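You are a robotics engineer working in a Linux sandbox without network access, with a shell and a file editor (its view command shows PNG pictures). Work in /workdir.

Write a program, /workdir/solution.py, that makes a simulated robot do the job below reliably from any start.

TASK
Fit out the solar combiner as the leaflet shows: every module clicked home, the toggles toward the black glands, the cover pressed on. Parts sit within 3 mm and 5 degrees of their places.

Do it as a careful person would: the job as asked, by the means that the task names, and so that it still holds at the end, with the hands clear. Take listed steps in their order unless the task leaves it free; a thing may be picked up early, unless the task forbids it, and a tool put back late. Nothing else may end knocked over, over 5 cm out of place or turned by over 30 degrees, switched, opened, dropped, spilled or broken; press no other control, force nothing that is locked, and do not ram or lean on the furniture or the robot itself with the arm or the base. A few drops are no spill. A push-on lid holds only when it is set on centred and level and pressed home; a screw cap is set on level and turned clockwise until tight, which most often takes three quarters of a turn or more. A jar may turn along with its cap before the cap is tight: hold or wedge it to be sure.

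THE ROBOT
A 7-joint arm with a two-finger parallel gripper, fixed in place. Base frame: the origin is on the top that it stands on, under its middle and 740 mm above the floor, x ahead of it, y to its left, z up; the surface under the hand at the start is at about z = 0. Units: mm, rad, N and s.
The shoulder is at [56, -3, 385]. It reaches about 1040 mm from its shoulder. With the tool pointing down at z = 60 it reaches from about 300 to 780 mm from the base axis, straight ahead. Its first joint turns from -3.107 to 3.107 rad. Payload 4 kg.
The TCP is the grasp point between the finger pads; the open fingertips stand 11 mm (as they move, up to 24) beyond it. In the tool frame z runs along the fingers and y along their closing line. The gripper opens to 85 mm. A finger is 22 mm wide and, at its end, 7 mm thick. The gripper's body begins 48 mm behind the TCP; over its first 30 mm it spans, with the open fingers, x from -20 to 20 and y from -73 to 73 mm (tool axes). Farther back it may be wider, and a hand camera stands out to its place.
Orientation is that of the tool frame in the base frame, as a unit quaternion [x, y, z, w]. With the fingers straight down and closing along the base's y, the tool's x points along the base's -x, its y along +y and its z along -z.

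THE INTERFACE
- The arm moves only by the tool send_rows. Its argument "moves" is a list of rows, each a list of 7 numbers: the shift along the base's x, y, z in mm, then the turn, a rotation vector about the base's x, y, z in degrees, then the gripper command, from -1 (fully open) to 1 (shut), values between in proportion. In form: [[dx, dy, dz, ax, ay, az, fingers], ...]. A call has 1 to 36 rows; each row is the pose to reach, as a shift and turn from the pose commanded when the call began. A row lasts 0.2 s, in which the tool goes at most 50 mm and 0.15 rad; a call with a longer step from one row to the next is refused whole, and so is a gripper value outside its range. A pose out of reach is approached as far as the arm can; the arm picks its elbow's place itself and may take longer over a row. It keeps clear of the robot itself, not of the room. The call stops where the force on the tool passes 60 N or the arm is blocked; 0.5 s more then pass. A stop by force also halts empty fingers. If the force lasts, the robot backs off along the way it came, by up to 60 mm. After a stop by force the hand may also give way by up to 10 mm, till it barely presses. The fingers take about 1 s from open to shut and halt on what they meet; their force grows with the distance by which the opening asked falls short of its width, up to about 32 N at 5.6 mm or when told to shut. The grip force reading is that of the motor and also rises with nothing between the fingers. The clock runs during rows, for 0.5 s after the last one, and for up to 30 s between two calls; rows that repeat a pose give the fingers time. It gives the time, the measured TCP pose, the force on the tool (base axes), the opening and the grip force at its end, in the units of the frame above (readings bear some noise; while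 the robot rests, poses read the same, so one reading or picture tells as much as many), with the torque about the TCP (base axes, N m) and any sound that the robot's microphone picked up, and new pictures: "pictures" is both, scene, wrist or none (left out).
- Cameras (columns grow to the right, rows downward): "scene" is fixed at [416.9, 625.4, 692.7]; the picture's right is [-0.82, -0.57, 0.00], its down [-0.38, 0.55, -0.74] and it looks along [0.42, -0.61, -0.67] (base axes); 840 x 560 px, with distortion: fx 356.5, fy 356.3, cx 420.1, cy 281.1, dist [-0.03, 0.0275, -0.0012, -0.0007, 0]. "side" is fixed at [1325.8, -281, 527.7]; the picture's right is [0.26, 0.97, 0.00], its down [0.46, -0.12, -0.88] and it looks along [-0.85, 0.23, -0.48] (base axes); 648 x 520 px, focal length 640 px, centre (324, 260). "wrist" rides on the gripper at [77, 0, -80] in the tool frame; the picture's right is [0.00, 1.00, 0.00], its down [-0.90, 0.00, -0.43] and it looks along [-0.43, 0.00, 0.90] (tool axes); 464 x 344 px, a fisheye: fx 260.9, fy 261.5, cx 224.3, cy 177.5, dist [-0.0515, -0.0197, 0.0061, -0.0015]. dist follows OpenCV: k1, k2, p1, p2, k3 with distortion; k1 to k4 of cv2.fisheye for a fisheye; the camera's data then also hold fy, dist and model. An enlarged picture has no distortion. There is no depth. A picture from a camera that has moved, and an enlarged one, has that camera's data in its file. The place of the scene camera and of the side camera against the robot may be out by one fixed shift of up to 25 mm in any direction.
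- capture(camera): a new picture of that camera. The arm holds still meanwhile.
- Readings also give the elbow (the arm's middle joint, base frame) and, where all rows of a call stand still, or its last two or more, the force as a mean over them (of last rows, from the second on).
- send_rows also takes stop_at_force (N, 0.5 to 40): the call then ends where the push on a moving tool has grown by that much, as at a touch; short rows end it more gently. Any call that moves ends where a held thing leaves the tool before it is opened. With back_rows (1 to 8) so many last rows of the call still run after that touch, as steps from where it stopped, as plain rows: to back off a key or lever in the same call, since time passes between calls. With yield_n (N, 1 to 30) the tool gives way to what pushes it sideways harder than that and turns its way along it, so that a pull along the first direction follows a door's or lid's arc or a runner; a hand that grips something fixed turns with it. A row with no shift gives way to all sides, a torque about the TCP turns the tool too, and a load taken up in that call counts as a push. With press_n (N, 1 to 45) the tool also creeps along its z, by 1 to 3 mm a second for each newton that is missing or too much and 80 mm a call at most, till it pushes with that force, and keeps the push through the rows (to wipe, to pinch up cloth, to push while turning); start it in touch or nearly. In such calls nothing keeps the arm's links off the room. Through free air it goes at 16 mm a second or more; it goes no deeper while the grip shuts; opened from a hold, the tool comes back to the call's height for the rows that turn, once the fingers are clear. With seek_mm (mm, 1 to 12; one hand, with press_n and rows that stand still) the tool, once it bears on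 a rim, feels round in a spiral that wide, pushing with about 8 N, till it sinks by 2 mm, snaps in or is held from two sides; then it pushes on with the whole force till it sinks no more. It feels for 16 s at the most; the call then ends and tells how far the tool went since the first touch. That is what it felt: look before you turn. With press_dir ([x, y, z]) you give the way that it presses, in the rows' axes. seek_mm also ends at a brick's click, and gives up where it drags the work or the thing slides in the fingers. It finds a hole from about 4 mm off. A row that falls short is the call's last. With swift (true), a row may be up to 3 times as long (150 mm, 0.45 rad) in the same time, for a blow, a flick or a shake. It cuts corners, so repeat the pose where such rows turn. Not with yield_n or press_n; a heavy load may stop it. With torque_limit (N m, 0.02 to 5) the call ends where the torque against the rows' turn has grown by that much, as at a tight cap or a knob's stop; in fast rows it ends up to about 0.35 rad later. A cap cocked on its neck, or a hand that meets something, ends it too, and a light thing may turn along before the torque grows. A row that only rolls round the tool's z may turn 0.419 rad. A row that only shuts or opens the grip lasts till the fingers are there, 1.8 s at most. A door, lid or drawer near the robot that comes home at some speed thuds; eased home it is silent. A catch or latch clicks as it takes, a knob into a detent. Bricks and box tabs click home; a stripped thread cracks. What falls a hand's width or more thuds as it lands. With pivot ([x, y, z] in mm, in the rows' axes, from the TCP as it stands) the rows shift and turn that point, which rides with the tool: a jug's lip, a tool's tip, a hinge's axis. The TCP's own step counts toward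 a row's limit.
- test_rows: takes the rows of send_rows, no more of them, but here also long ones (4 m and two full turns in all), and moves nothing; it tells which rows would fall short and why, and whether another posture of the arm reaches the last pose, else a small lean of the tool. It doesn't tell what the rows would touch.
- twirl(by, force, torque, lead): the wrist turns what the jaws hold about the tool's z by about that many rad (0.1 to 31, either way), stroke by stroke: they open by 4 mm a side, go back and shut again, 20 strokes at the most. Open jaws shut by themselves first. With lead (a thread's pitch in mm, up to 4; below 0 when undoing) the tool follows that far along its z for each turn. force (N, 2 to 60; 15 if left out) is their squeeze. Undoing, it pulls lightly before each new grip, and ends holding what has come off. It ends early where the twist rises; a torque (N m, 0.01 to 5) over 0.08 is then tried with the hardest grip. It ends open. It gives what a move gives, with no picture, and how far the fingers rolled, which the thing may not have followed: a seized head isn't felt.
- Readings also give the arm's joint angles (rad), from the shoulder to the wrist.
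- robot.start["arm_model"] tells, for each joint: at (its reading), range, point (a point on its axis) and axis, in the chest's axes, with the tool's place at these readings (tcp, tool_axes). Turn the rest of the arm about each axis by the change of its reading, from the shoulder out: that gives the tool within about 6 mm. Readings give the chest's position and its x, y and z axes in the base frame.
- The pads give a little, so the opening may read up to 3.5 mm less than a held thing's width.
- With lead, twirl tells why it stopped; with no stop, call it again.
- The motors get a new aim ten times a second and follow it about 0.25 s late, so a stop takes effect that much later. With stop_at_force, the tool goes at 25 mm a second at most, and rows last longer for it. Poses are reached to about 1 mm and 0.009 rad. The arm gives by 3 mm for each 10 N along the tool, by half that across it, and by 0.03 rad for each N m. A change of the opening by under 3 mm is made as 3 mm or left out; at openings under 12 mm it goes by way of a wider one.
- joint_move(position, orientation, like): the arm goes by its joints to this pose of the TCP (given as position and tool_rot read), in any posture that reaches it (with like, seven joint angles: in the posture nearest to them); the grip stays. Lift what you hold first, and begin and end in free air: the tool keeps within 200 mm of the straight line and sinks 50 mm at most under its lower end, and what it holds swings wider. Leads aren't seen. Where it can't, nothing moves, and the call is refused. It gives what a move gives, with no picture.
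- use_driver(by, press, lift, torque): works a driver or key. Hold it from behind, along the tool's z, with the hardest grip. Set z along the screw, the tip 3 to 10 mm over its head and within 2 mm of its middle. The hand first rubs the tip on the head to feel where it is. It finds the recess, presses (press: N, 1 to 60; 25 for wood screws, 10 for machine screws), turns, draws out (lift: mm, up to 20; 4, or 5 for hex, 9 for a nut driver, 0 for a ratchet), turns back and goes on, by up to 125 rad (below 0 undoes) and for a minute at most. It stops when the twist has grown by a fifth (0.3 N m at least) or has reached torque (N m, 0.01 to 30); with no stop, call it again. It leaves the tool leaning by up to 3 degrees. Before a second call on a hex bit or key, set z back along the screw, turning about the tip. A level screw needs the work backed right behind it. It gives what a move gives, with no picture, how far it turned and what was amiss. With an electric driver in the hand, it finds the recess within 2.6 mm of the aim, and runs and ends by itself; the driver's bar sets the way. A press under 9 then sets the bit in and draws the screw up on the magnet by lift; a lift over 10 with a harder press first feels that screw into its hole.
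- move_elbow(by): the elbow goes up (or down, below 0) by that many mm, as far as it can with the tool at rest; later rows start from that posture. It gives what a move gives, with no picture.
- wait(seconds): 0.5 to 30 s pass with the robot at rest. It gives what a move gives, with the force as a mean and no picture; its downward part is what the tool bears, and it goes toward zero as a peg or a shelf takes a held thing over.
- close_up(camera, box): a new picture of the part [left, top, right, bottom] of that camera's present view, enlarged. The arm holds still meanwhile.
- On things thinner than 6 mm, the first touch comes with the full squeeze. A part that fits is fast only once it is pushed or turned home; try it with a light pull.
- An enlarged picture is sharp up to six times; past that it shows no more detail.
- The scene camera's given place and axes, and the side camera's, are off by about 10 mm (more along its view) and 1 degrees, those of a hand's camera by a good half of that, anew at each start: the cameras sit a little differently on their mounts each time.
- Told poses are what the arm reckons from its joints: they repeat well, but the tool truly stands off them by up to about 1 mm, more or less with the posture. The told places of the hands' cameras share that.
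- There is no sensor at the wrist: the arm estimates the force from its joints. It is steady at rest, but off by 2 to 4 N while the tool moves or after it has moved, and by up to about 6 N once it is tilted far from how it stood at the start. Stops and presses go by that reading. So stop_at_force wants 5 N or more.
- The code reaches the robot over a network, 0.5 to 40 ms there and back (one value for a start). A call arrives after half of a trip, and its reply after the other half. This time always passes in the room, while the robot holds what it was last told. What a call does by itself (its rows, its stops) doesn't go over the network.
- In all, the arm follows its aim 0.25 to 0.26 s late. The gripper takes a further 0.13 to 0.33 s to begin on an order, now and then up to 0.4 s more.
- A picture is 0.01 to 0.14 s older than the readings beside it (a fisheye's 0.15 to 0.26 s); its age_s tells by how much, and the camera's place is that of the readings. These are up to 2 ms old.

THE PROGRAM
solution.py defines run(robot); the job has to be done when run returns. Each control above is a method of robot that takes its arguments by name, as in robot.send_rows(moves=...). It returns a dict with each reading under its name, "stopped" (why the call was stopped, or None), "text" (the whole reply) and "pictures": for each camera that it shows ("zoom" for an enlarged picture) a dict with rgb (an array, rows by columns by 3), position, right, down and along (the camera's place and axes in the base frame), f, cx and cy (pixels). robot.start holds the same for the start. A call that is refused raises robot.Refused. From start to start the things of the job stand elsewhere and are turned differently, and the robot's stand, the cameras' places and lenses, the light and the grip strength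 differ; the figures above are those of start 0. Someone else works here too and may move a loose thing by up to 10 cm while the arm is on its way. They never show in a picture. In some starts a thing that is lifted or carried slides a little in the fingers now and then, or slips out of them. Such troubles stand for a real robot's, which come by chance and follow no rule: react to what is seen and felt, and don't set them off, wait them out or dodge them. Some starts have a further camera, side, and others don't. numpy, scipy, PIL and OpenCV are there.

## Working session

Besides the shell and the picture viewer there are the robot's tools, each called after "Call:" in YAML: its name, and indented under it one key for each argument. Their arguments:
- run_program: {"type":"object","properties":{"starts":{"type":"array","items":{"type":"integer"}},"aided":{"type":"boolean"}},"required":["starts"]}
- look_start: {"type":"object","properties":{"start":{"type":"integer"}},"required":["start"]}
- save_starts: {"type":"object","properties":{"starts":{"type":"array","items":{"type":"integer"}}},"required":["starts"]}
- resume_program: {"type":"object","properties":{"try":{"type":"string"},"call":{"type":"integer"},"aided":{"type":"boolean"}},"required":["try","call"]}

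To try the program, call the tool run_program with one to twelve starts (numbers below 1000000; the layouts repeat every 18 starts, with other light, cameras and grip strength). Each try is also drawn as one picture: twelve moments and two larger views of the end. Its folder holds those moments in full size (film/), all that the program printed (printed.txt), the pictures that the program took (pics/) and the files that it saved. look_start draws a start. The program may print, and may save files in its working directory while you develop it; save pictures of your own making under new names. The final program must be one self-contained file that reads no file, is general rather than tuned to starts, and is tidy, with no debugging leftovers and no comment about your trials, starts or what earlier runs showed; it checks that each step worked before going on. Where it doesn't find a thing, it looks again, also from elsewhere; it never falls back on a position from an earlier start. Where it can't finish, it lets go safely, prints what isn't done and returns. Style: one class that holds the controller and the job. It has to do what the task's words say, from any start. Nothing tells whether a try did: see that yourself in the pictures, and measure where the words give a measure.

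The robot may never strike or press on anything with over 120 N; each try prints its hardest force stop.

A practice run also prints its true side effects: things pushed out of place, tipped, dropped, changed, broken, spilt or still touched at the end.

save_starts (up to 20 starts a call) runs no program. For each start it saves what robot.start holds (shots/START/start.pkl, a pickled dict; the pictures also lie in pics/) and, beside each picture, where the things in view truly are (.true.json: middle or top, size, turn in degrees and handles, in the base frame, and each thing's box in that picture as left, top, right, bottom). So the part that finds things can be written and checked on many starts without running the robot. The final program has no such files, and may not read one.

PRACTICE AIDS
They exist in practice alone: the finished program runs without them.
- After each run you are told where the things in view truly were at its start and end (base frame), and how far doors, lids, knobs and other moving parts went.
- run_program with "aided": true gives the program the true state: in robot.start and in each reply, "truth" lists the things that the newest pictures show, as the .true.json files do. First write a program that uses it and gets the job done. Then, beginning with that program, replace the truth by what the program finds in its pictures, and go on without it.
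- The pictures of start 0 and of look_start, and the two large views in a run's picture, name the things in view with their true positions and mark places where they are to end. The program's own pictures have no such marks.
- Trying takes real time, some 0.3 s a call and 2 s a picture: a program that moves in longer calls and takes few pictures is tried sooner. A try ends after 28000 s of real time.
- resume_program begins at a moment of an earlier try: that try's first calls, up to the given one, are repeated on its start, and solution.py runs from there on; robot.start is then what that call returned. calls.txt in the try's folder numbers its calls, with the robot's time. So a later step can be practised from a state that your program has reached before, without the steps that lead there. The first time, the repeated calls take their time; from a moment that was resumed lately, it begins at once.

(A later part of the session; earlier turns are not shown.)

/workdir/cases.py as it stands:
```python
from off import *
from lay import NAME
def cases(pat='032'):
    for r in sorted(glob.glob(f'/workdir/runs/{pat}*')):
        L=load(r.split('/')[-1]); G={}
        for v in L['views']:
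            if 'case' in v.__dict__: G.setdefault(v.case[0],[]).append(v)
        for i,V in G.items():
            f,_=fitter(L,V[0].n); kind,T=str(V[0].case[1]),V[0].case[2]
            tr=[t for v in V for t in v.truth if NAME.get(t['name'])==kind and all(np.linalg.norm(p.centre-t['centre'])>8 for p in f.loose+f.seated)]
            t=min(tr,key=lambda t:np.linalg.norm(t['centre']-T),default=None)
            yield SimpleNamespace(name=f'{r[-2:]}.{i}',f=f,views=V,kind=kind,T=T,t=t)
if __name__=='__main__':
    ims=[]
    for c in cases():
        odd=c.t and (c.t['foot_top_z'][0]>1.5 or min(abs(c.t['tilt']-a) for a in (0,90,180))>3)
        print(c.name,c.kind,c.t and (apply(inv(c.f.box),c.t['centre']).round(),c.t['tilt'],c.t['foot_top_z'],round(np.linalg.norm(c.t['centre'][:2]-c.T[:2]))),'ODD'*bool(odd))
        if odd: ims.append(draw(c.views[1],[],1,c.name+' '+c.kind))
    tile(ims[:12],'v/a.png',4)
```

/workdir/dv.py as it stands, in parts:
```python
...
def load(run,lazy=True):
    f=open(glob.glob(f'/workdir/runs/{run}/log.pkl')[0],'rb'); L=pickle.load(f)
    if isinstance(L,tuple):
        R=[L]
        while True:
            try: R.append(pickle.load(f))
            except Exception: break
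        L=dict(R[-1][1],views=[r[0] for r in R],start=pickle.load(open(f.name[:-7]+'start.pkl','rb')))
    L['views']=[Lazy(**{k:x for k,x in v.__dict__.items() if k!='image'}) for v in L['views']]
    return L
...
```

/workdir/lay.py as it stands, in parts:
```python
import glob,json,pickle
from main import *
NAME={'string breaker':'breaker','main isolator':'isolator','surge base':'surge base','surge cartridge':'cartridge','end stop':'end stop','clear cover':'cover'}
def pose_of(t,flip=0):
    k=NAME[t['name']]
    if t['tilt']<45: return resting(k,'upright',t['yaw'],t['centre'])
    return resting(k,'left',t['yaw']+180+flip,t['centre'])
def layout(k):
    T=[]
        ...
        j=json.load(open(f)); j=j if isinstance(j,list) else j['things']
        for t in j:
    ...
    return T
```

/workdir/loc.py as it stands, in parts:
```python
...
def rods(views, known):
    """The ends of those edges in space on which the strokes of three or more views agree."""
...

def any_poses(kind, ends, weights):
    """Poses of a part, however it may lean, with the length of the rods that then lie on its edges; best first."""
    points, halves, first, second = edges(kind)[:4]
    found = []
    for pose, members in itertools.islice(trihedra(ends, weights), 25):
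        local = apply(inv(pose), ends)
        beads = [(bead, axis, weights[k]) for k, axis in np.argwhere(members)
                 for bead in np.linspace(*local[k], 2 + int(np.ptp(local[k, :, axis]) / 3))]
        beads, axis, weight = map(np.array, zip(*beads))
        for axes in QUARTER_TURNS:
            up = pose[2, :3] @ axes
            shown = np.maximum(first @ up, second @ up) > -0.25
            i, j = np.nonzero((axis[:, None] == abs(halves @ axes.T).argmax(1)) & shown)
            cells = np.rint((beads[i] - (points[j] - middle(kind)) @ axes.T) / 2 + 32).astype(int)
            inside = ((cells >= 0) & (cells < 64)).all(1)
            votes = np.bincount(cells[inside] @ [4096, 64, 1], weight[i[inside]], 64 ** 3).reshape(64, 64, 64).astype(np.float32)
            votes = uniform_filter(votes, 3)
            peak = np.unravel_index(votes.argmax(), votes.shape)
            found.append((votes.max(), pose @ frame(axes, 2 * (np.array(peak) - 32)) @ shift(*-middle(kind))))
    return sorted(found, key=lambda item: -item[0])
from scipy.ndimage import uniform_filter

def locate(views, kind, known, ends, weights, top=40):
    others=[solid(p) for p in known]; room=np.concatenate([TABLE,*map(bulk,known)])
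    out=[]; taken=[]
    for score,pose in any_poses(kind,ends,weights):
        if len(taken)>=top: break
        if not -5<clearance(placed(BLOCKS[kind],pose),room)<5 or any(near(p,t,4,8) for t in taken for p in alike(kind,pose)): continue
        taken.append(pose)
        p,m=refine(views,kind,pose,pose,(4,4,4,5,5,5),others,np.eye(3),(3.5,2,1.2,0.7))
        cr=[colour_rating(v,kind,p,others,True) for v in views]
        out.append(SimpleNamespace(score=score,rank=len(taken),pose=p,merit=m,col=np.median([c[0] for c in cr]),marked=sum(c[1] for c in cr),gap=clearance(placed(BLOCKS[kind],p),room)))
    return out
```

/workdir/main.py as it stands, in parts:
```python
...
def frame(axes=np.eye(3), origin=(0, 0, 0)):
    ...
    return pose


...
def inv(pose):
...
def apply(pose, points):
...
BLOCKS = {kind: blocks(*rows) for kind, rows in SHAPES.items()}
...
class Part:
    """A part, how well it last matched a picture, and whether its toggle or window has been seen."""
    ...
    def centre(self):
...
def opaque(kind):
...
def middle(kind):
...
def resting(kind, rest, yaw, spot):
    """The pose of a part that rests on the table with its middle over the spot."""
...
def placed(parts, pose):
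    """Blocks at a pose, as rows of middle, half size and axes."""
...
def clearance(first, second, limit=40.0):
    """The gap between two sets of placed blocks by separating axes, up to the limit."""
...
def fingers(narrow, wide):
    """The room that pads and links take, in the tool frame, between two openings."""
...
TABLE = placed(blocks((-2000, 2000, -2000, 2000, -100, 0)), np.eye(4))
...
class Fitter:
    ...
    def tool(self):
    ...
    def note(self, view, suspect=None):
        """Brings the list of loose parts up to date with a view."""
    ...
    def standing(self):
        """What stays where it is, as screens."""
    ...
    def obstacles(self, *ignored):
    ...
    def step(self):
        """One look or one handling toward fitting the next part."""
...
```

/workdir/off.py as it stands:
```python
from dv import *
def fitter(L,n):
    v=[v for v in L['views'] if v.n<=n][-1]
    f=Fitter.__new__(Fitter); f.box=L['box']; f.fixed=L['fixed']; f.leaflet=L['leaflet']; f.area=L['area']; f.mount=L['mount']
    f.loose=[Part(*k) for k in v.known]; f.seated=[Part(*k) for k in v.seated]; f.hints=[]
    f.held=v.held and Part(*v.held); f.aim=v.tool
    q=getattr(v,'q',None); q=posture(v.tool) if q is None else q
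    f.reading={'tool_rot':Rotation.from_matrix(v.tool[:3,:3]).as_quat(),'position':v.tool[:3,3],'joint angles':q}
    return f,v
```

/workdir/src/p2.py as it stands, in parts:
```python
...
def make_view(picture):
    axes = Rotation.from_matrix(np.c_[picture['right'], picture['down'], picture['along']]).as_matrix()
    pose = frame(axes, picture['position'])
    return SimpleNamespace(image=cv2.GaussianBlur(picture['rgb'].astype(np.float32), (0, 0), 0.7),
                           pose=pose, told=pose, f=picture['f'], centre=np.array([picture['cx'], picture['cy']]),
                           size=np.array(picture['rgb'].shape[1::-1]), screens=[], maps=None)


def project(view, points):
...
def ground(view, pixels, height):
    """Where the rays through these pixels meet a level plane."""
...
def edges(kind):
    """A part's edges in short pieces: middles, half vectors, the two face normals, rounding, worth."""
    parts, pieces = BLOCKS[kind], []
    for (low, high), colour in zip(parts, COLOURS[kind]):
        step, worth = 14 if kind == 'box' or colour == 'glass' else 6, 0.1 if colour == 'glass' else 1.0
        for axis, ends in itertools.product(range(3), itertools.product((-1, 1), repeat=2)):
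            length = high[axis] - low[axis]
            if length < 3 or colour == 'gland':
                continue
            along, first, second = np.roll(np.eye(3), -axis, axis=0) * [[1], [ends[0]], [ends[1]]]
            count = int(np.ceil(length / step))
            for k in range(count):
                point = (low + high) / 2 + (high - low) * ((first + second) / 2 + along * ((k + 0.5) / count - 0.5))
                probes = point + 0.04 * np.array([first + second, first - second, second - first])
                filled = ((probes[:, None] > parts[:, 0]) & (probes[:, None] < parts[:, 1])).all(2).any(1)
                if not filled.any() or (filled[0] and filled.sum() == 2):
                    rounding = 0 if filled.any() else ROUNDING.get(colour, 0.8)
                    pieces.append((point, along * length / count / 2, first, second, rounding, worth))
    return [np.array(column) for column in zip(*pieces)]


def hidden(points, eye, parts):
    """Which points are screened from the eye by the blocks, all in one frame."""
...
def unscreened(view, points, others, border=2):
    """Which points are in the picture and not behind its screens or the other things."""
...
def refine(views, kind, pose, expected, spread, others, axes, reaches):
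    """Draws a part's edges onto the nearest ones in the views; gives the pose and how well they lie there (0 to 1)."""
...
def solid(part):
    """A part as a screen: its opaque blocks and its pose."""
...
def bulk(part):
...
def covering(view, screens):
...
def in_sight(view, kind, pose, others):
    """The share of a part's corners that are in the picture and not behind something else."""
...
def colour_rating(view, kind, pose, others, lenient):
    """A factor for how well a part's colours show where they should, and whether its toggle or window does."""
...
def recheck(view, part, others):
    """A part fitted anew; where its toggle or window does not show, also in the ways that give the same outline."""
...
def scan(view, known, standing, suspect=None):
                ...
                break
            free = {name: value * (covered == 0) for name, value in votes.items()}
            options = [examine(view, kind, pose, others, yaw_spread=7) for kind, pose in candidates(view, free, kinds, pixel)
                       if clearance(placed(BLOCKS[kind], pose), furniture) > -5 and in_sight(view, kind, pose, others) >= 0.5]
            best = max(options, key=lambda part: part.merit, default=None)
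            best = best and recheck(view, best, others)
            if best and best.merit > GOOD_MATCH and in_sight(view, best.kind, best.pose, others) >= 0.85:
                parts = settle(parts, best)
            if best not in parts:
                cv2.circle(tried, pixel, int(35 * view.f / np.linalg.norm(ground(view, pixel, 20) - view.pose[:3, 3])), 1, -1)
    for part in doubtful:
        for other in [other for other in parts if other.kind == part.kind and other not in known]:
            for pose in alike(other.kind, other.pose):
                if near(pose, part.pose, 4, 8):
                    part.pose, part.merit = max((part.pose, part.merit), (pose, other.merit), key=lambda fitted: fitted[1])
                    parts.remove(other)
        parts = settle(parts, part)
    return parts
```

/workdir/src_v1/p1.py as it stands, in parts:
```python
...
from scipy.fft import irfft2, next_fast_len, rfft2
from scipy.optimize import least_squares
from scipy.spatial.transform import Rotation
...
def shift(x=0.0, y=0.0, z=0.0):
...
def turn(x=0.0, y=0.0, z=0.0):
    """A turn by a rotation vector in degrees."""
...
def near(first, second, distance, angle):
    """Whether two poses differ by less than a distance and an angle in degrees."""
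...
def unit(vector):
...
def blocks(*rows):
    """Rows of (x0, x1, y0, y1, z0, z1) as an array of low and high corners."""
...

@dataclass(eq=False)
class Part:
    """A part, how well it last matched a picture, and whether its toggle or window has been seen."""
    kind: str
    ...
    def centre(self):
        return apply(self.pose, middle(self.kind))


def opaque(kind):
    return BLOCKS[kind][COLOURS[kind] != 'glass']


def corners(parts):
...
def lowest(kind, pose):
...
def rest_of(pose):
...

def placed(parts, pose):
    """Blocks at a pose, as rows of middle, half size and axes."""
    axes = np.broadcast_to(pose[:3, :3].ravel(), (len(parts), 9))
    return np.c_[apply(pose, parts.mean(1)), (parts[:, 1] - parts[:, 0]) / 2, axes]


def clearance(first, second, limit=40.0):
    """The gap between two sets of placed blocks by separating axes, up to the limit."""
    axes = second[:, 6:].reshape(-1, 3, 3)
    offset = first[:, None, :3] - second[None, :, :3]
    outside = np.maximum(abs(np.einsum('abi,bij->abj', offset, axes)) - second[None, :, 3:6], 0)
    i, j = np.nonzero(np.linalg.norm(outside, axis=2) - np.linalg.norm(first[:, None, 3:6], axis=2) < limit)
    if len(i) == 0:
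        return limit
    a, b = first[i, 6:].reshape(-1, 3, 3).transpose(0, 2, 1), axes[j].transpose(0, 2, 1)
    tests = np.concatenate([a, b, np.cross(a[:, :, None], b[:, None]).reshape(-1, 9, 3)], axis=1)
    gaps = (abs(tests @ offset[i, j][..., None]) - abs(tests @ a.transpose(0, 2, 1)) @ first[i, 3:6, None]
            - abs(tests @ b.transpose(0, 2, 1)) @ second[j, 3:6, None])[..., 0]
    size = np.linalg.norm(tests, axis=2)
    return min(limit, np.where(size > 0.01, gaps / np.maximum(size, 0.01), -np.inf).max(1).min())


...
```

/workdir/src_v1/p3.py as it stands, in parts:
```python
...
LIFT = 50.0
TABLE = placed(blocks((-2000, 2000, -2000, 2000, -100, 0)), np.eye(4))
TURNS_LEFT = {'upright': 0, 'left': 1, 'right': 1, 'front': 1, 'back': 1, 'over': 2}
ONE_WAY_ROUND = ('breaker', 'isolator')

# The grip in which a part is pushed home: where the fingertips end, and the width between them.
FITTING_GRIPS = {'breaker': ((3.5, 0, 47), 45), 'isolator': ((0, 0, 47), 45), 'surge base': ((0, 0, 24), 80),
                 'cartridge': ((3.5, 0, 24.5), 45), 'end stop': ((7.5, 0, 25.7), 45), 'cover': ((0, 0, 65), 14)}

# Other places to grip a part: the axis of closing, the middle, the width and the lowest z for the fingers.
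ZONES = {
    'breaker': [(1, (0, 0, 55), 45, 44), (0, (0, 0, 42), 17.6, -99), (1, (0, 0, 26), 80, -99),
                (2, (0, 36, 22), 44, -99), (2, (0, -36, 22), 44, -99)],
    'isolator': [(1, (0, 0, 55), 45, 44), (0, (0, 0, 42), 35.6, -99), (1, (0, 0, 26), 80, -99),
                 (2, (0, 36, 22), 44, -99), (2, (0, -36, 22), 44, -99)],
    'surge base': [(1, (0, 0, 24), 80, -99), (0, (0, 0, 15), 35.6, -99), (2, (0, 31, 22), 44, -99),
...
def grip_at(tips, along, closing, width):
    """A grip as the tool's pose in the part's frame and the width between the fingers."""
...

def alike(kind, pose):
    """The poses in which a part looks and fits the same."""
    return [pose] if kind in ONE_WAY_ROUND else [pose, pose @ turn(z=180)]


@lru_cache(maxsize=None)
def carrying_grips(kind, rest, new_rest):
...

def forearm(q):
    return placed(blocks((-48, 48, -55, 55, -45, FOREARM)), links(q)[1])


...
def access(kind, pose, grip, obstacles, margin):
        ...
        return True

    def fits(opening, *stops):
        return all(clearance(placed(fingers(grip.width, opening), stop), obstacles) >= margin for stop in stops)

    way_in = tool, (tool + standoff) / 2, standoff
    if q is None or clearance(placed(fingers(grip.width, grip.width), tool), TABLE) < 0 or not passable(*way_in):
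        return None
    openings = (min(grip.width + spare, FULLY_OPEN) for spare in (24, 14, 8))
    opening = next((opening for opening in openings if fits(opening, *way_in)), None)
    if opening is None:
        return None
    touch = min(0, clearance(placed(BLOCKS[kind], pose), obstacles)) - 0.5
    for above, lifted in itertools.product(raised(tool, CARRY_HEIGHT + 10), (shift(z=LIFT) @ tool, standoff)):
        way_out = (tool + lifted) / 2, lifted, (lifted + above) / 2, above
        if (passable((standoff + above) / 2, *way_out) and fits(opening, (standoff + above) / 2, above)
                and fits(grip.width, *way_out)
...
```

```bash
cd /workdir && cat > t22.py <<'E'
from cases import *
from loc import *
import sys
C=[c for c in cases() if c.name in sys.argv[1:]]
for c in C:
    for v in c.views: v.image=v.image
    known=[Part('box',c.f.box)]+c.f.seated+c.f.loose
    print(c.name,c.t['centre'],[(p.kind,p.centre.round().tolist(),round(p.merit,2)) for p in known if np.linalg.norm(p.centre-c.t['centre'])<90])
    R=rods(c.views,known); ends=np.array([r for r,s in R]); w=np.array([s for r,s in R])-1
    room=np.concatenate([TABLE,*map(bulk,known)])
    for s,p in any_poses(c.kind,ends,w)[:10]:
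        print(round(s,1),(apply(p,middle(c.kind))-c.t['centre']).round(),np.degrees(np.arccos(p[2,2])).round(),round(clearance(placed(BLOCKS[c.kind],p),room),1))
E
python3 t22.py 58.4 55.1 64.0 68.1 68.0
```

```text
55.1 [481.0, 269.0, 21.0] [('cartridge', [511.0, 287.0, 8.0], np.float64(0.83))]
20.6 [-1.  0. -2.] 68.0 -10.4
20.6 [-1.  0. -2.] 68.0 -10.4
18.2 [ 1. -0. -1.] 68.0 -9.1
18.1 [ 1.  1. -3.] 68.0 -11.1
16.5 [-1.  2. -1.] 67.0 -10.0
16.5 [-1.  2. -1.] 67.0 -10.0
15.1 [-14. -10.  -6.] 90.0 -8.6
14.8 [ 12. -12.  -5.] 90.0 -9.5
14.8 [-14. -10.  -6.] 90.0 -8.6
14.7 [ 12. -12.  -5.] 90.0 -9.5
58.4 [513.0, -165.0, 30.0] [('box', [518.0, -160.0, 20.0], 1.0)]
22.5 [  8.  -6. -16.] 179.0 -21.5
22.5 [  8.  -6. -16.] 179.0 -21.6
21.6 [ 8. -5. 50.] 1.0 22.8
21.6 [ 8. -5. 50.] 1.0 22.8
19.4 [18. -7. 32.] 89.0 9.5
19.2 [18. -7. 32.] 89.0 9.5
17.6 [-35.  11.  33.] 91.0 14.5
17.5 [-35.   9.  37.] 91.0 11.5
17.4 [-35.  11.  33.] 91.0 14.5
17.4 [17. -9.  0.] 90.0 0.0
64.0 [511.0, 229.0, 37.0] [('box', [475.0, 188.0, 20.0], 1.0)]
16.1 [29. 19. 11.] 106.0 -1.8
15.7 [26. 22. 11.] 105.0 -2.0
15.6 [29. 19. 11.] 106.0 -1.8
15.5 [20. 19. -7.] 164.0 -18.8
15.5 [20. 19. -7.] 164.0 -18.8
15.3 [28. 22. 11.] 106.0 -2.1
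15.2 [29. 20. 12.] 106.0 -1.3
15.0 [20. 19. -7.] 164.0 -19.3
15.0 [20. 19. -7.] 164.0 -19.3
14.9 [ 35.  31. -12.] 75.0 -25.4
68.0 [423.0, 355.0, 32.0] [('box', [480.0, 353.0, 19.0], 1.0)]
9.6 [-12.  39.  -6.] 169.0 -17.0
9.6 [-12.  39.  -6.] 169.0 -17.0
8.6 [-13.  38.  -4.] 176.0 -15.4
8.6 [-13.  38.  -4.] 176.0 -15.4
8.6 [-15.  45.  35.] 96.0 -5.0
8.6 [-15.  45.  35.] 96.0 -5.0
8.4 [-13.  37.  -4.] 174.0 -15.5
8.4 [-13.  37.  -4.] 174.0 -15.5
8.3 [-3. 10. 40.] 12.0 11.3
8.3 [-3. 10. 40.] 12.0 11.3
68.1 [545.0, 438.0, 50.0] [('breaker', [601.0, 485.0, 34.0], np.float64(0.96))]
31.8 [-1. -0. -2.] 29.0 -2.5
30.9 [-2. -1. -1.] 29.0 -1.7
29.5 [-2. -2. -3.] 29.0 -3.6
26.7 [  1. -17.  -7.] 61.0 -23.8
26.4 [  1. -17.  -7.] 61.0 -23.8
26.1 [-1.  1. -0.] 29.0 -1.5
25.9 [  0. -17.  -5.] 61.0 -23.3
25.4 [  2. -17.  -6.] 61.0 -23.3
24.9 [-2. -3.  0.] 29.0 -1.7
24.0 [-2. -4. -2.] 29.0 -3.6
```

```bash
cd /workdir && python3 - <<'E'
s=open('loc.py').read()
s=s.replace('def any_poses(kind, ends, weights):','def any_poses(kind, ends, weights, eyes):')
s=s.replace('points, halves, first, second = edges(kind)[:4]','points, halves = edges(kind)[:2]')
s=s.replace('''            up = pose[2, :3] @ axes
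            shown = np.maximum(first @ up, second @ up) > -0.25
            i, j = np.nonzero((axis[:, None] == abs(halves @ axes.T).argmax(1)) & shown)
''','''            shown = np.mean([~hidden(points, eye, opaque(kind)) for eye in apply(inv(pose @ frame(axes)), eyes) + middle(kind)], 0)
            worth = (shown > 0.3) * np.sqrt(shown) * abs(halves).max(1)
            i, j = np.nonzero((axis[:, None] == abs(halves @ axes.T).argmax(1)) & (worth > 0))
''')
s=s.replace('weight[i[inside]], 64 ** 3','(weight[i] * worth[j])[inside], 64 ** 3')
s=s.replace("any_poses(kind,ends,weights):","any_poses(kind,ends,weights,[v.pose[:3,3] for v in views]):")
s=s.replace("room=np.concatenate([TABLE,*map(bulk,known)])","room=np.concatenate([TABLE,*[bulk(p) for p in known if p.kind=='box' or p.merit==1]])")
s=s.replace("not -5<clearance(placed(BLOCKS[kind],pose),room)<5","clearance(placed(BLOCKS[kind],pose),room)<-5")
open('loc.py','w').write(s)
E
python3 t21.py
```

```text
54.0 end stop 90 4.2
    rank 1 score 48.0 m 0.88 col 0.87 mark 0 gap -0.9 tilt 90 [-0.1  1.2 -1.4]
    rank 2 score 45.5 m 0.71 col 0.87 mark 0 gap -2.2 tilt 90 [-4.3 -1.5 -1.4]
    rank 21 score 2.8 m 0.68 col 0.75 mark 0 gap 9.5 tilt 31 [-277.3 -124.7   25.3]
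54.2 cartridge 90 1.7
    rank 2 score 29.3 m 0.89 col 1.00 mark 2 gap 40.0 tilt 90 [ 0.1  1.  -1. ]
    rank 3 score 27.5 m 0.86 col 1.00 mark 0 gap 40.0 tilt 90 [ 0.2  1.1 -1. ]
    rank 23 score 5.3 m 0.65 col 1.00 mark 0 gap -2.6 tilt 86 [ -99.3 -168.7  -59. ]
55.0 end stop 96 4.7
    rank 1 score 26.9 m 0.82 col 1.00 mark 0 gap -0.3 tilt 95 [ 0.2  1.1 -0.7]
    rank 2 score 26.6 m 0.71 col 1.00 mark 0 gap -3.2 tilt 85 [ 4.2 -2.  -1.2]
    rank 4 score 13.3 m 0.40 col 0.93 mark 0 gap -0.1 tilt 83 [-1.   9.5  0.7]
55.1 breaker 68 6.0
    rank 1 score 56.0 m 0.79 col 1.15 mark 5 gap -1.7 tilt 68 [ 0.3  0.9 -1.4]
    rank 2 score 56.0 m 0.72 col 0.80 mark 0 gap -1.7 tilt 68 [ 0.3  0.9 -1.5]
    rank 31 score 14.8 m 0.44 col 1.15 mark 3 gap -2.3 tilt 72 [ 0.9 -0.2  5.2]
58.4 isolator 90 5.8
    rank 2 score 50.8 m 0.81 col 1.15 mark 5 gap -0.5 tilt 90 [-0.7  0.2 -0.5]
    rank 1 score 51.0 m 0.75 col 0.80 mark 0 gap -0.4 tilt 90 [-0.6  0.1 -0.6]
    rank 4 score 46.5 m 0.42 col 0.80 mark 0 gap -0.5 tilt 90 [20.7 -7.  -0.6]
61.0 breaker 7 6.3
    rank 3 score 31.4 m 0.71 col 1.15 mark 5 gap -0.6 tilt 7 [ 0.5 -0.  -0.5]
    rank 2 score 32.1 m 0.68 col 0.80 mark 0 gap -0.6 tilt 7 [ 0.4 -0.1 -0.6]
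    rank 5 score 25.9 m 0.49 col 1.00 mark 0 gap -3.2 tilt 172 [ 0.3 -0.1 -2.4]
64.0 isolator 75 7.2
    rank 10 score 9.2 m 0.76 col 1.15 mark 5 gap -0.3 tilt 75 [-0.8 -0.1  0.3]
    rank 9 score 9.2 m 0.72 col 0.80 mark 0 gap -0.2 tilt 75 [-0.8 -0.1  0.3]
    rank 23 score 5.1 m 0.43 col 1.15 mark 5 gap 1.2 tilt 78 [-2.3  0.   3.3]
64.4 cartridge 79 5.6
    rank 4 score 47.1 m 0.83 col 1.00 mark 0 gap -0.1 tilt 100 [-1.6 -0.9  0.1]
    rank 1 score 53.8 m 0.78 col 1.00 mark 2 gap -0.2 tilt 80 [-1.5 -0.9 -0. ]
    rank 2 score 49.3 m 0.56 col 1.00 mark 0 gap -1.5 tilt 91 [ 0.4 -0.9 -0.7]
68.0 surge base 7 6.6
    rank 20 score 5.4 m 0.83 col 1.00 mark 0 gap -0.8 tilt 8 [-0.8 -0.3 -1.4]
    rank 1 score 22.9 m 0.43 col 1.00 mark 0 gap -2.1 tilt 171 [-2.2  4.4 -2. ]
    rank 24 score 4.7 m 0.38 col 1.00 mark 0 gap 3.9 tilt 96 [4.8 2.9 4.3]
68.1 isolator 30 6.7
    rank 1 score 87.7 m 0.84 col 1.15 mark 5 gap -1.8 tilt 29 [-0.1 -0.7 -1.3]
    rank 3 score 64.1 m 0.78 col 0.80 mark 0 gap -1.9 tilt 29 [-0.1 -0.8 -1.4]
    rank 10 score 43.0 m 0.43 col 1.00 mark 0 gap -5.9 tilt 150 [-0.3 -2.4 -5.5]
68.4 cartridge 77 4.8
    rank 4 score 54.4 m 0.82 col 1.00 mark 0 gap -0.7 tilt 102 [ 0.1 -0.  -0.9]
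    rank 3 score 54.5 m 0.82 col 1.00 mark 2 gap -0.8 tilt 78 [ 0.1 -0.1 -0.9]
    rank 6 score 52.7 m 0.52 col 1.00 mark 0 gap -3.0 tilt 94 [-1.1  0.7 -2.3]
```

```bash
cd /workdir && python3 - <<'E'
s=open('src/p1.py').read()
s=s.replace("from scipy.optimize import","from scipy.ndimage import uniform_filter\nfrom scipy.optimize import")
s=s.replace('''def placed(parts, pose):''','''def alike(kind, pose):
    """The poses in which a part looks and fits the same."""
    return [pose] if kind in ONE_WAY_ROUND else [pose, pose @ turn(z=180)]


def placed(parts, pose):''')
s=s.replace('''

@dataclass(eq=False)''','''
ONE_WAY_ROUND = ('breaker', 'isolator')
QUARTER_TURNS = Rotation.create_group('O').as_matrix()


@dataclass(eq=False)''')
s=s.replace('''        return apply(self.pose, middle(self.kind))
''','''        return apply(self.pose, middle(self.kind))

    @property
    def astray(self):
        """Whether it leans, or lies on something other than the table."""
        return abs(self.pose[2, :3]).max() < np.cos(np.radians(3)) or lowest(self.kind, self.pose) > 3
''')
s=s.replace('''def clearance(first''','''TABLE = placed(blocks((-2000, 2000, -2000, 2000, -100, 0)), np.eye(4))


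def inside(points, parts):
    return ((points[..., None, :] > parts[:, 0]) & (points[..., None, :] < parts[:, 1])).all(-1).any(-1)


def clearance(first''')
open('src/p1.py','w').write(s)
s=open('src/p3.py').read()
s=s.replace('''def alike(kind, pose):
    """The poses in which a part looks and fits the same."""
    return [pose] if kind in ONE_WAY_ROUND else [pose, pose @ turn(z=180)]


''','').replace("ONE_WAY_ROUND = ('breaker', 'isolator')\n",'').replace("TABLE = placed(blocks((-2000, 2000, -2000, 2000, -100, 0)), np.eye(4))\n",'')
open('src/p3.py','w').write(s)
s=open('src/p2.py').read()
s=s.replace("filled = ((probes[:, None] > parts[:, 0]) & (probes[:, None] < parts[:, 1])).all(2).any(1)","filled = inside(probes, parts)")
s=s.replace("screens=[], maps=None)","screens=[], maps=None, riddles=[])")
s=s.replace('''            if best not in parts:
                cv2.circle(tried, pixel, int(35 * view.f / np.linalg.norm(ground(view, pixel, 20) - view.pose[:3, 3])), 1, -1)
''','''            if best not in parts:
                spot = ground(view, pixel, 20)[0]
                view.riddles.append((depth, spot))
                cv2.circle(tried, pixel, int(35 * view.f / np.linalg.norm(spot - view.pose[:3, 3])), 1, -1)
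''')
s+='''

# ---------------------------------------------------------------- parts that lie any old way

def strokes(view, known):
    """The straight edges in a view that the known things do not account for, as rays through their two ends."""
    grey = cv2.cvtColor(view.image, cv2.COLOR_RGB2GRAY).astype(np.uint8)
    lines = cv2.createLineSegmentDetector(quant=1.0).detect(grey)[0]
    lines = np.zeros((0, 2, 2)) if lines is None else lines.reshape(-1, 2, 2)
    explained, screens = covering(view, view.screens), [solid(part) for part in known]
    for part in known:
        points, halves = edges(part.kind)[:2]
        ends = apply(part.pose, np.stack([points - halves, points + halves], axis=1))
        pixels = project(view, ends[unscreened(view, ends.mean(1), screens)])
        cv2.polylines(explained, np.rint(pixels).astype(np.int32), False, 1, 3)
    column, row = np.clip(np.rint(np.linspace(lines[:, 0], lines[:, 1], 9)), 0, view.size - 1).astype(int).T
    lines = lines[(explained[row, column].mean(1) < 0.7) & (np.linalg.norm(lines[:, 1] - lines[:, 0], axis=1) > 10)]
    return unit(np.dstack([(lines - view.centre) / view.f, np.ones((len(lines), 2))]) @ view.pose[:3, :3].T)


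def rods(views, known):
    """The edges in space on which the strokes of three or more views agree: their ends, and how sure they are."""
    each = [strokes(view, known) for view in views]
    owner = np.repeat(np.arange(len(views)), [len(rays) for rays in each])
    rays, eyes = np.concatenate(each), np.array([view.pose[:3, 3] for view in views])[owner]
    planes, runs = unit(np.cross(rays[:, 0], rays[:, 1])), rays[:, 1] - rays[:, 0]
    levels, found, weights = (eyes * planes).sum(1), [], []
    for ray, eye, plane, own in zip(rays, eyes, planes, owner):
        ends = eye + ((levels - planes @ eye)[:, None] / (planes @ ray.T + 1e-12))[..., None] * ray
        along = np.einsum('nek,nk->ne', unit(ends - eyes[:, None] + 1e-9), runs) / (runs ** 2).sum(1)[:, None]
        shared = np.ptp(np.clip(along, -0.5, 0.5), axis=1) / np.maximum(np.ptp(along, axis=1), 1)
        mates = (owner != own) & (shared > 0.35) & (abs(ends[..., 2] - 65) < 70).all(1) & (abs(planes @ plane) < 0.995)
        agree = np.maximum(1 - (abs(ends[mates] @ planes[mates].T - levels[mates]).max(1) / 1.2) ** 2, 0)
        support = sum(agree[:, owner[mates] == k].max(1, initial=0) for k in range(len(views)))
        if support.max(initial=0) > 0.3 * len(views):
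            found.append(ends[mates][support.argmax()])
            weights.append(support.max() - 1)
    return np.reshape(found, (-1, 2, 3)), np.array(weights)


def trihedra(ends, weights):
    """Frames, best first, along whose axes many rods nearby run; each with a table of those rods and axes."""
    runs, middles = unit(ends[:, 1] - ends[:, 0]), ends.mean(1)
    weights = weights * np.linalg.norm(ends[:, 1] - ends[:, 0], axis=1)
    close = np.linalg.norm(middles[:, None] - middles, axis=2) < 70
    found, taken = [], []
    for i, j in np.argwhere(np.triu(close & (abs(runs @ runs.T) < 0.12))):
        normal = unit(np.cross(runs[i], runs[j]))
        axes = np.c_[runs[i], np.cross(normal, runs[i]), normal]
        for _ in range(2):
            cosines = runs @ axes
            shares = cosines * (abs(cosines) > 0.994) * (weights * close[i] * close[j])[:, None]
            left, _, right = np.linalg.svd(runs.T @ shares + 1e-3 * axes)
            axes = left @ right
        found.append((np.sort(abs(shares).sum(0))[:2].sum(), frame(axes, (middles[i] + middles[j]) / 2), shares != 0))
    for _, pose, members in sorted(found, key=lambda item: -item[0]):
        steps = (inv(other) @ pose for other in taken)
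        if not any(np.linalg.norm(step[:3, 3]) < 35 and abs(step[:3, :3]).max(0).min() > 0.995 for step in steps):
            taken.append(pose)
            yield pose, members


def any_poses(kind, ends, weights, eyes):
    """Poses of a part, however it may lean, that bring its edges onto the rods; best first."""
    points, halves = edges(kind)[:2]
    found = []
    for pose, members in itertools.islice(trihedra(ends, weights), 25):
        local = apply(inv(pose), ends)
        beads, axis, weight = map(np.array, zip(*[
            (bead, axis, weights[k]) for k, axis in np.argwhere(members)
            for bead in np.linspace(*local[k], 2 + int(np.ptp(local[k, :, axis]) / 3))]))
        for axes in QUARTER_TURNS:
            anchor = middle(kind) if kind != 'cover' else opaque(kind)[0].mean(0)
            shown = np.mean([~hidden(points, eye + anchor, opaque(kind)) for eye in apply(inv(pose @ frame(axes)), eyes)], 0)
            i, j = np.nonzero((axis[:, None] == abs(halves @ axes.T).argmax(1)) & (shown > 0.3))
            cells = np.rint((beads[i] - (points[j] - anchor) @ axes.T) / 2 + 32).astype(int)
            worth = weight[i] * np.sqrt(shown[j]) * abs(halves[j]).max(1) * ((cells >= 0) & (cells < 64)).all(1)
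            votes = np.bincount(np.clip(cells, 0, 63) @ [4096, 64, 1], worth, 64 ** 3).astype(np.float32)
            votes = uniform_filter(votes.reshape(64, 64, 64), 3)
            for _ in range(3):
                peak = np.array(np.unravel_index(votes.argmax(), votes.shape))
                found.append((votes.max(), pose @ frame(axes, 2 * (peak - 32)) @ shift(*-anchor)))
                votes[tuple(slice(max(k - 2, 0), k + 3) for k in peak)] = 0
    return [pose for _, pose in sorted(found, key=lambda item: -item[0])]


def weigh(views, kind, pose, others):
    """A part fitted to all the views at once, and rated."""
    pose, merit = refine(views, kind, pose, pose, (4, 4, 4, 5, 5, 5), others, np.eye(3), (3.5, 2, 1.2, 0.7))
    ratings = [colour_rating(view, kind, pose, others, True) for view in views if in_sight(view, kind, pose, others) > 0.2]
    factor, marked = np.mean(ratings, axis=0) if len(ratings) > len(views) / 2 else (0, 0)
    return Part(kind, pose, merit * factor * (1.1 if marked else 1), marked > 0, inspected=True)


def locate(views, kind, fixed, loose, guesses):
    """The best match for a part that may lie any way on or against the fixed and the loose things; or None."""
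    known, tried, found = fixed + loose, [], []
    firm, around = (np.concatenate([TABLE, *map(bulk, parts)]) for parts in (fixed, known))
    for pose in [*guesses, *any_poses(kind, *rods(views, known), [view.pose[:3, 3] for view in views])]:
        if (len(tried) < 60 and not any(near(twin, other, 4, 8) for twin in alike(kind, pose) for other in tried)
                and clearance(placed(opaque(kind), pose), firm) > -5 and clearance(placed(BLOCKS[kind], pose), around) < 6):
            tried.append(pose)
            part = weigh(views, kind, pose, [solid(part) for part in known])
            if clearance(placed(opaque(kind), part.pose), firm) > -3:
                found.append(part)
    return sorted(found, key=lambda part: -part.merit)
'''
open('src/p2.py','w').write(s)
E
./build.sh; sed -i "s/L\['views'\]=\[Lazy(\*\*{/L['views']=[Lazy(**{'riddles':[]}|{/" dv.py
cat > t23.py <<'E'
from cases import *
import sys
for c in cases():
    odd=c.t and (c.t['foot_top_z'][0]>1.5 or min(abs(c.t['tilt']-a) for a in (0,90,180))>3)
    if not odd: continue
    for v in c.views: v.image=v.image
    f=c.f; before=list(f.loose); t=time.time()
    for v in c.views: f.note(v)
    new=[p for p in f.loose if p not in before]
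    print(c.name,c.kind,c.t['tilt'],'std:',[(p.kind,rest_of(p.pose),(p.centre-c.t['centre']).round().tolist(),round(p.merit,2)) for p in new],round(time.time()-t,1)); t=time.time()
    loose=[p for p in f.loose if np.linalg.norm(p.centre-c.t['centre'])>20]
    O=locate(c.views,c.kind,[Part('box',f.box)]+f.seated,loose,[])
    shown=[]
    for o in O:
        if len(shown)<2 and not any(np.linalg.norm(o.centre-t.centre)<4 for t in shown):
            shown.append(o); print(f'    m {o.merit:.2f} mark {o.marked} tilt {np.degrees(np.arccos(o.pose[2,2])):.0f}',(o.centre-c.t['centre']).round(1))
    oth=f.standing()+[solid(p) for p in loose]
    print('    single',[(round(in_sight(v,c.kind,O[0].pose,oth),2),round(recheck(v,O[0],oth).merit,2)) for v in c.views].__str__().replace('np.float64',''),round(time.time()-t,1))
E
python3 t23.py
```

```text
54.0 end stop 90 std: [] 12.2
    m 0.78 mark False tilt 90 [-0.1  1.2 -1.4]
    m 0.64 mark False tilt 90 [-4.3 -1.5 -1.4]
    single [((0.5), (0.81)), ((0.46), (0.86)), ((0.42), (0.89)), ((0.5), (0.79)), ((0.5), (0.75))] 6.6
54.2 cartridge 90 std: [] 19.9
    m 1.03 mark True tilt 90 [ 0.1  1.  -1. ]
    m 0.42 mark False tilt 178 [ -8.5  -6.3 -13.1]
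    single [((1.0), (0.94)), ((1.0), (0.9)), ((1.0), (0.97)), ((1.0), (1.03)), ((1.0), (1.02))] 3.4
55.0 end stop 96 std: [] 1.7
    m 0.80 mark False tilt 95 [ 0.2  1.1 -0.7]
    m 0.49 mark False tilt 84 [ 8.   3.1 -0.2]
    single [((0.92), (0.8)), ((0.92), (0.95)), ((0.92), (0.84)), ((0.92), (0.83)), ((0.92), (0.78))] 6.5
55.1 breaker 68 std: [('cartridge', 'left', [34.0, 40.0, -13.0], np.float64(0.58))] 15.7
    m 1.00 mark True tilt 68 [ 0.3  0.9 -1.4]
    m 0.65 mark True tilt 69 [ 0.6  4.8 -0.2]
    single [((0.98), (0.95)), ((0.98), (0.94)), ((0.92), (0.93)), ((0.85), (1.02)), ((0.9), (0.9))] 8.6
58.4 isolator 90 std: [('breaker', 'upright', [224.0, -217.0, 5.0], np.float64(0.93))] 1.7
    m 1.02 mark True tilt 90 [-0.7  0.2 -0.5]
    m 0.33 mark False tilt 90 [20.7 -7.  -0.6]
    single [((0.92), (0.92)), ((0.92), (1.07)), ((0.92), (0.91)), ((0.92), (0.88)), ((0.92), (1.04))] 7.6
61.0 breaker 7 std: [] 11.8
    m 0.90 mark True tilt 7 [ 0.5 -0.  -0.5]
    m 0.55 mark True tilt 15 [-1.6  6.3 -0.2]
    single [((0.92), (0.82)), ((0.88), (0.89)), ((0.92), (0.89)), ((0.92), (0.86)), ((0.92), (0.84))] 7.8
64.0 isolator 75 std: [] 2.8
    m 0.96 mark True tilt 75 [-0.8 -0.1  0.3]
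    m 0.48 mark True tilt 75 [3.5 3.  2.1]
    single [((1.0), (1.04)), ((0.98), (1.0)), ((0.98), (0.91)), ((1.0), (0.94)), ((1.0), (1.04))] 9.5
64.4 cartridge 79 std: [('breaker', 'upright', [-278.0, -181.0, 18.0], np.float64(0.88))] 3.3
    m 0.87 mark True tilt 80 [-1.5 -0.9 -0. ]
    m 0.55 mark True tilt 99 [-0.  -3.4  6.8]
    single [((0.94), (0.61)), ((0.94), (0.86)), ((0.94), (0.83)), ((0.94), (1.01)), ((0.94), (0.94))] 5.7
68.0 surge base 7 std: [] 1.1
    m 0.83 mark False tilt 8 [-0.8 -0.3 -1.4]
    m 0.43 mark False tilt 171 [-2.2  4.4 -2. ]
    single [((0.95), (0.86)), ((0.95), (0.83)), ((0.9), (0.82)), ((0.9), (0.91)), ((0.92), (0.87))] 8.0
68.1 isolator 30 std: [] 4.5
    m 1.07 mark True tilt 29 [-0.1 -0.7 -1.3]
    m 0.63 mark True tilt 29 [-4.8 -0.7 -1.1]
    single [((1.0), (1.07)), ((1.0), (1.06)), ((0.95), (1.01)), ((1.0), (1.02)), ((1.0), (0.97))] 9.8
68.4 cartridge 77 std: [] 3.6
    m 0.92 mark True tilt 78 [ 0.1 -0.1 -0.9]
    m 0.49 mark False tilt 101 [-3.8 -1.2 -1.3]
    single [((0.94), (0.95)), ((0.94), (0.82)), ((0.94), (0.89)), ((0.94), (1.04)), ((0.94), (1.04))] 6.4
```

```bash
cd /workdir && cat > t24.py <<'E'
from cases import *
import sys
for n,c in enumerate(cases()):
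    if n%2!=int(sys.argv[1]): continue
    for v in c.views: v.image=v.image
    f=c.f; t=time.time()
    for v in c.views[:2]: f.note(v)
    T=[t for v in c.views for t in v.truth if t['name'] in NAME]
    s=c.name
    for kind in RESTS_TO_TRY:
        O=locate(c.views,kind,[Part('box',f.box)]+f.seated,f.loose,[f.box@dict(SEATS[::-1])[kind]] if kind=='cover' else [])
        O=[o for o in O if not any(NAME[t['name']]==kind and np.linalg.norm(o.centre-t['centre'])<12 for t in T)]
        if O and O[0].merit>0.5:
            o=O[0]; tt=min(T,key=lambda t:np.linalg.norm(o.centre-t['centre']))
            s+=f" | {kind} {o.merit:.2f} {apply(inv(f.box),o.centre).round()} near {tt['name'][-7:]} {np.linalg.norm(o.centre-tt['centre']):.0f}"
    print(s,round(time.time()-t),flush=True)
E
(OMP_NUM_THREADS=1 python3 t24.py 0 > o0.txt 2>&1 & OMP_NUM_THREADS=1 python3 t24.py 1 > o1.txt 2>&1; wait); cat o0.txt o1.txt
```

```text
Still running in the background as job /tmp/bash_jobs.1000/a3194ebf6386 (pid 28097).
```

```bash
cd /workdir && python3 - <<'E'
s=open('src/p3.py').read()
s=s.replace('''def forearm(q):''','''def rests_for(kind, grip):
    """The rests in which a part can be set down from a grip, the handiest first."""
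    rests = RESTS_TO_TRY[kind] if kind in (*ONE_WAY_ROUND, 'cover') else RESTS
    tools = {rest: resting(kind, rest, 0, (0, 0)) @ grip.pose for rest in rests}
    return [rest for rest, tool in tools.items()
            if tool[2, 2] < -0.42 and clearance(placed(fingers(grip.width, grip.width), tool), TABLE) > 1]


def any_grips(kind, pose, obstacles, margin):
    """Grips wherever the fingers find room on a part, however it lies; steep, firm and balanced ones first."""
    down, faces, rated = -pose[2, :3], BLOCKS[kind][~np.isin(COLOURS[kind], ('glass', *MARKS))], []
    pad = np.array(list(itertools.product(np.linspace(-9, 9, 5), np.linspace(-17, -2, 4))))
    places = np.array(list(itertools.product(range(-42, 43, 3), range(-36, 25, 3))))
    for (rank, (axis, centre, width, _)), angle in itertools.product(enumerate(ZONES[kind]), range(-60, 61, 15)):
        closing = np.eye(3)[axis]
        along = turn(*(closing * angle))[:3, :3] @ unit(down - closing * down[axis] + 1e-9)
        if along @ down > 0.45:
            plane = np.array([np.cross(closing, along), along])
            points = centre + (places[:, None] + pad) @ plane
            touch, blocked = ([inside(points + side * closing * (width / 2 + gap), faces) for side in (-1, 1)]
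                              for gap in (-0.5, 1.5))
            for place, held, free in zip(places, np.all(touch, axis=0), ~np.any(blocked, axis=(0, 2))):
                if free and held.sum() >= 3:
                    arm = centre + (place + pad[held].mean(0)) @ plane - middle(kind)
                    cost = (np.degrees(np.arccos(min(along @ down, 1))) + 8 * rank - 5 * min(held.sum(), 12)
                            + abs(np.cross(arm, down) @ closing) + 0.3 * np.linalg.norm(arm))
                    rated.append((cost, centre + place @ plane, along, closing, width))
    body = placed(BLOCKS[kind], pose)
    nearby = np.r_[TABLE, obstacles[[clearance(block[None], body, 90) < 90 for block in obstacles]]]
    for _, tips, along, closing, width in sorted(rated, key=lambda item: item[0]):
        grips = [grip_at(tips, along, side * closing, width) for side in (-1, 1)]
        hand = placed(fingers(width + 1, width + 5), pose @ grips[0].pose)
        if clearance(hand, nearby, margin + 1) >= margin and clearance(hand, body, 1) > 0:
            yield from grips


def forearm(q):''')
s=s.replace("for spare in (24, 14, 8))","for spare in (24, 14, 8, 5))")
open('src/p3.py','w').write(s)
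E
sleep 240; cat o0.txt o1.txt
```

```text
54.0 | breaker 0.52 [ 61. 241.  39.] near rtridge 153 42
54.3 47
55.0 49
55.2 22
58.1 20
58.3 37
61.0 57
61.2 61
64.0 50
64.3 45
68.0 48
68.2 53
68.4 | breaker 0.50 [-56. -92.  50.] near solator 9 | surge base 0.65 [-65. -86.  39.] near solator 14 49
54.2 38
54.4 | breaker 0.52 [  50. -100.   25.] near breaker 28 42
55.1 58
55.3 53
58.2 48
58.4 44
61.1 49
61.4 48
64.1 47
64.4 49
68.1 | breaker 0.51 [-56. -92.  50.] near solator 9 | surge base 0.60 [-65. -86.  38.] near solator 15 56
68.3 | breaker 0.79 [-56. -93.  49.] near solator 9 | surge base 0.71 [-65. -86.  38.] near solator 15 45
```

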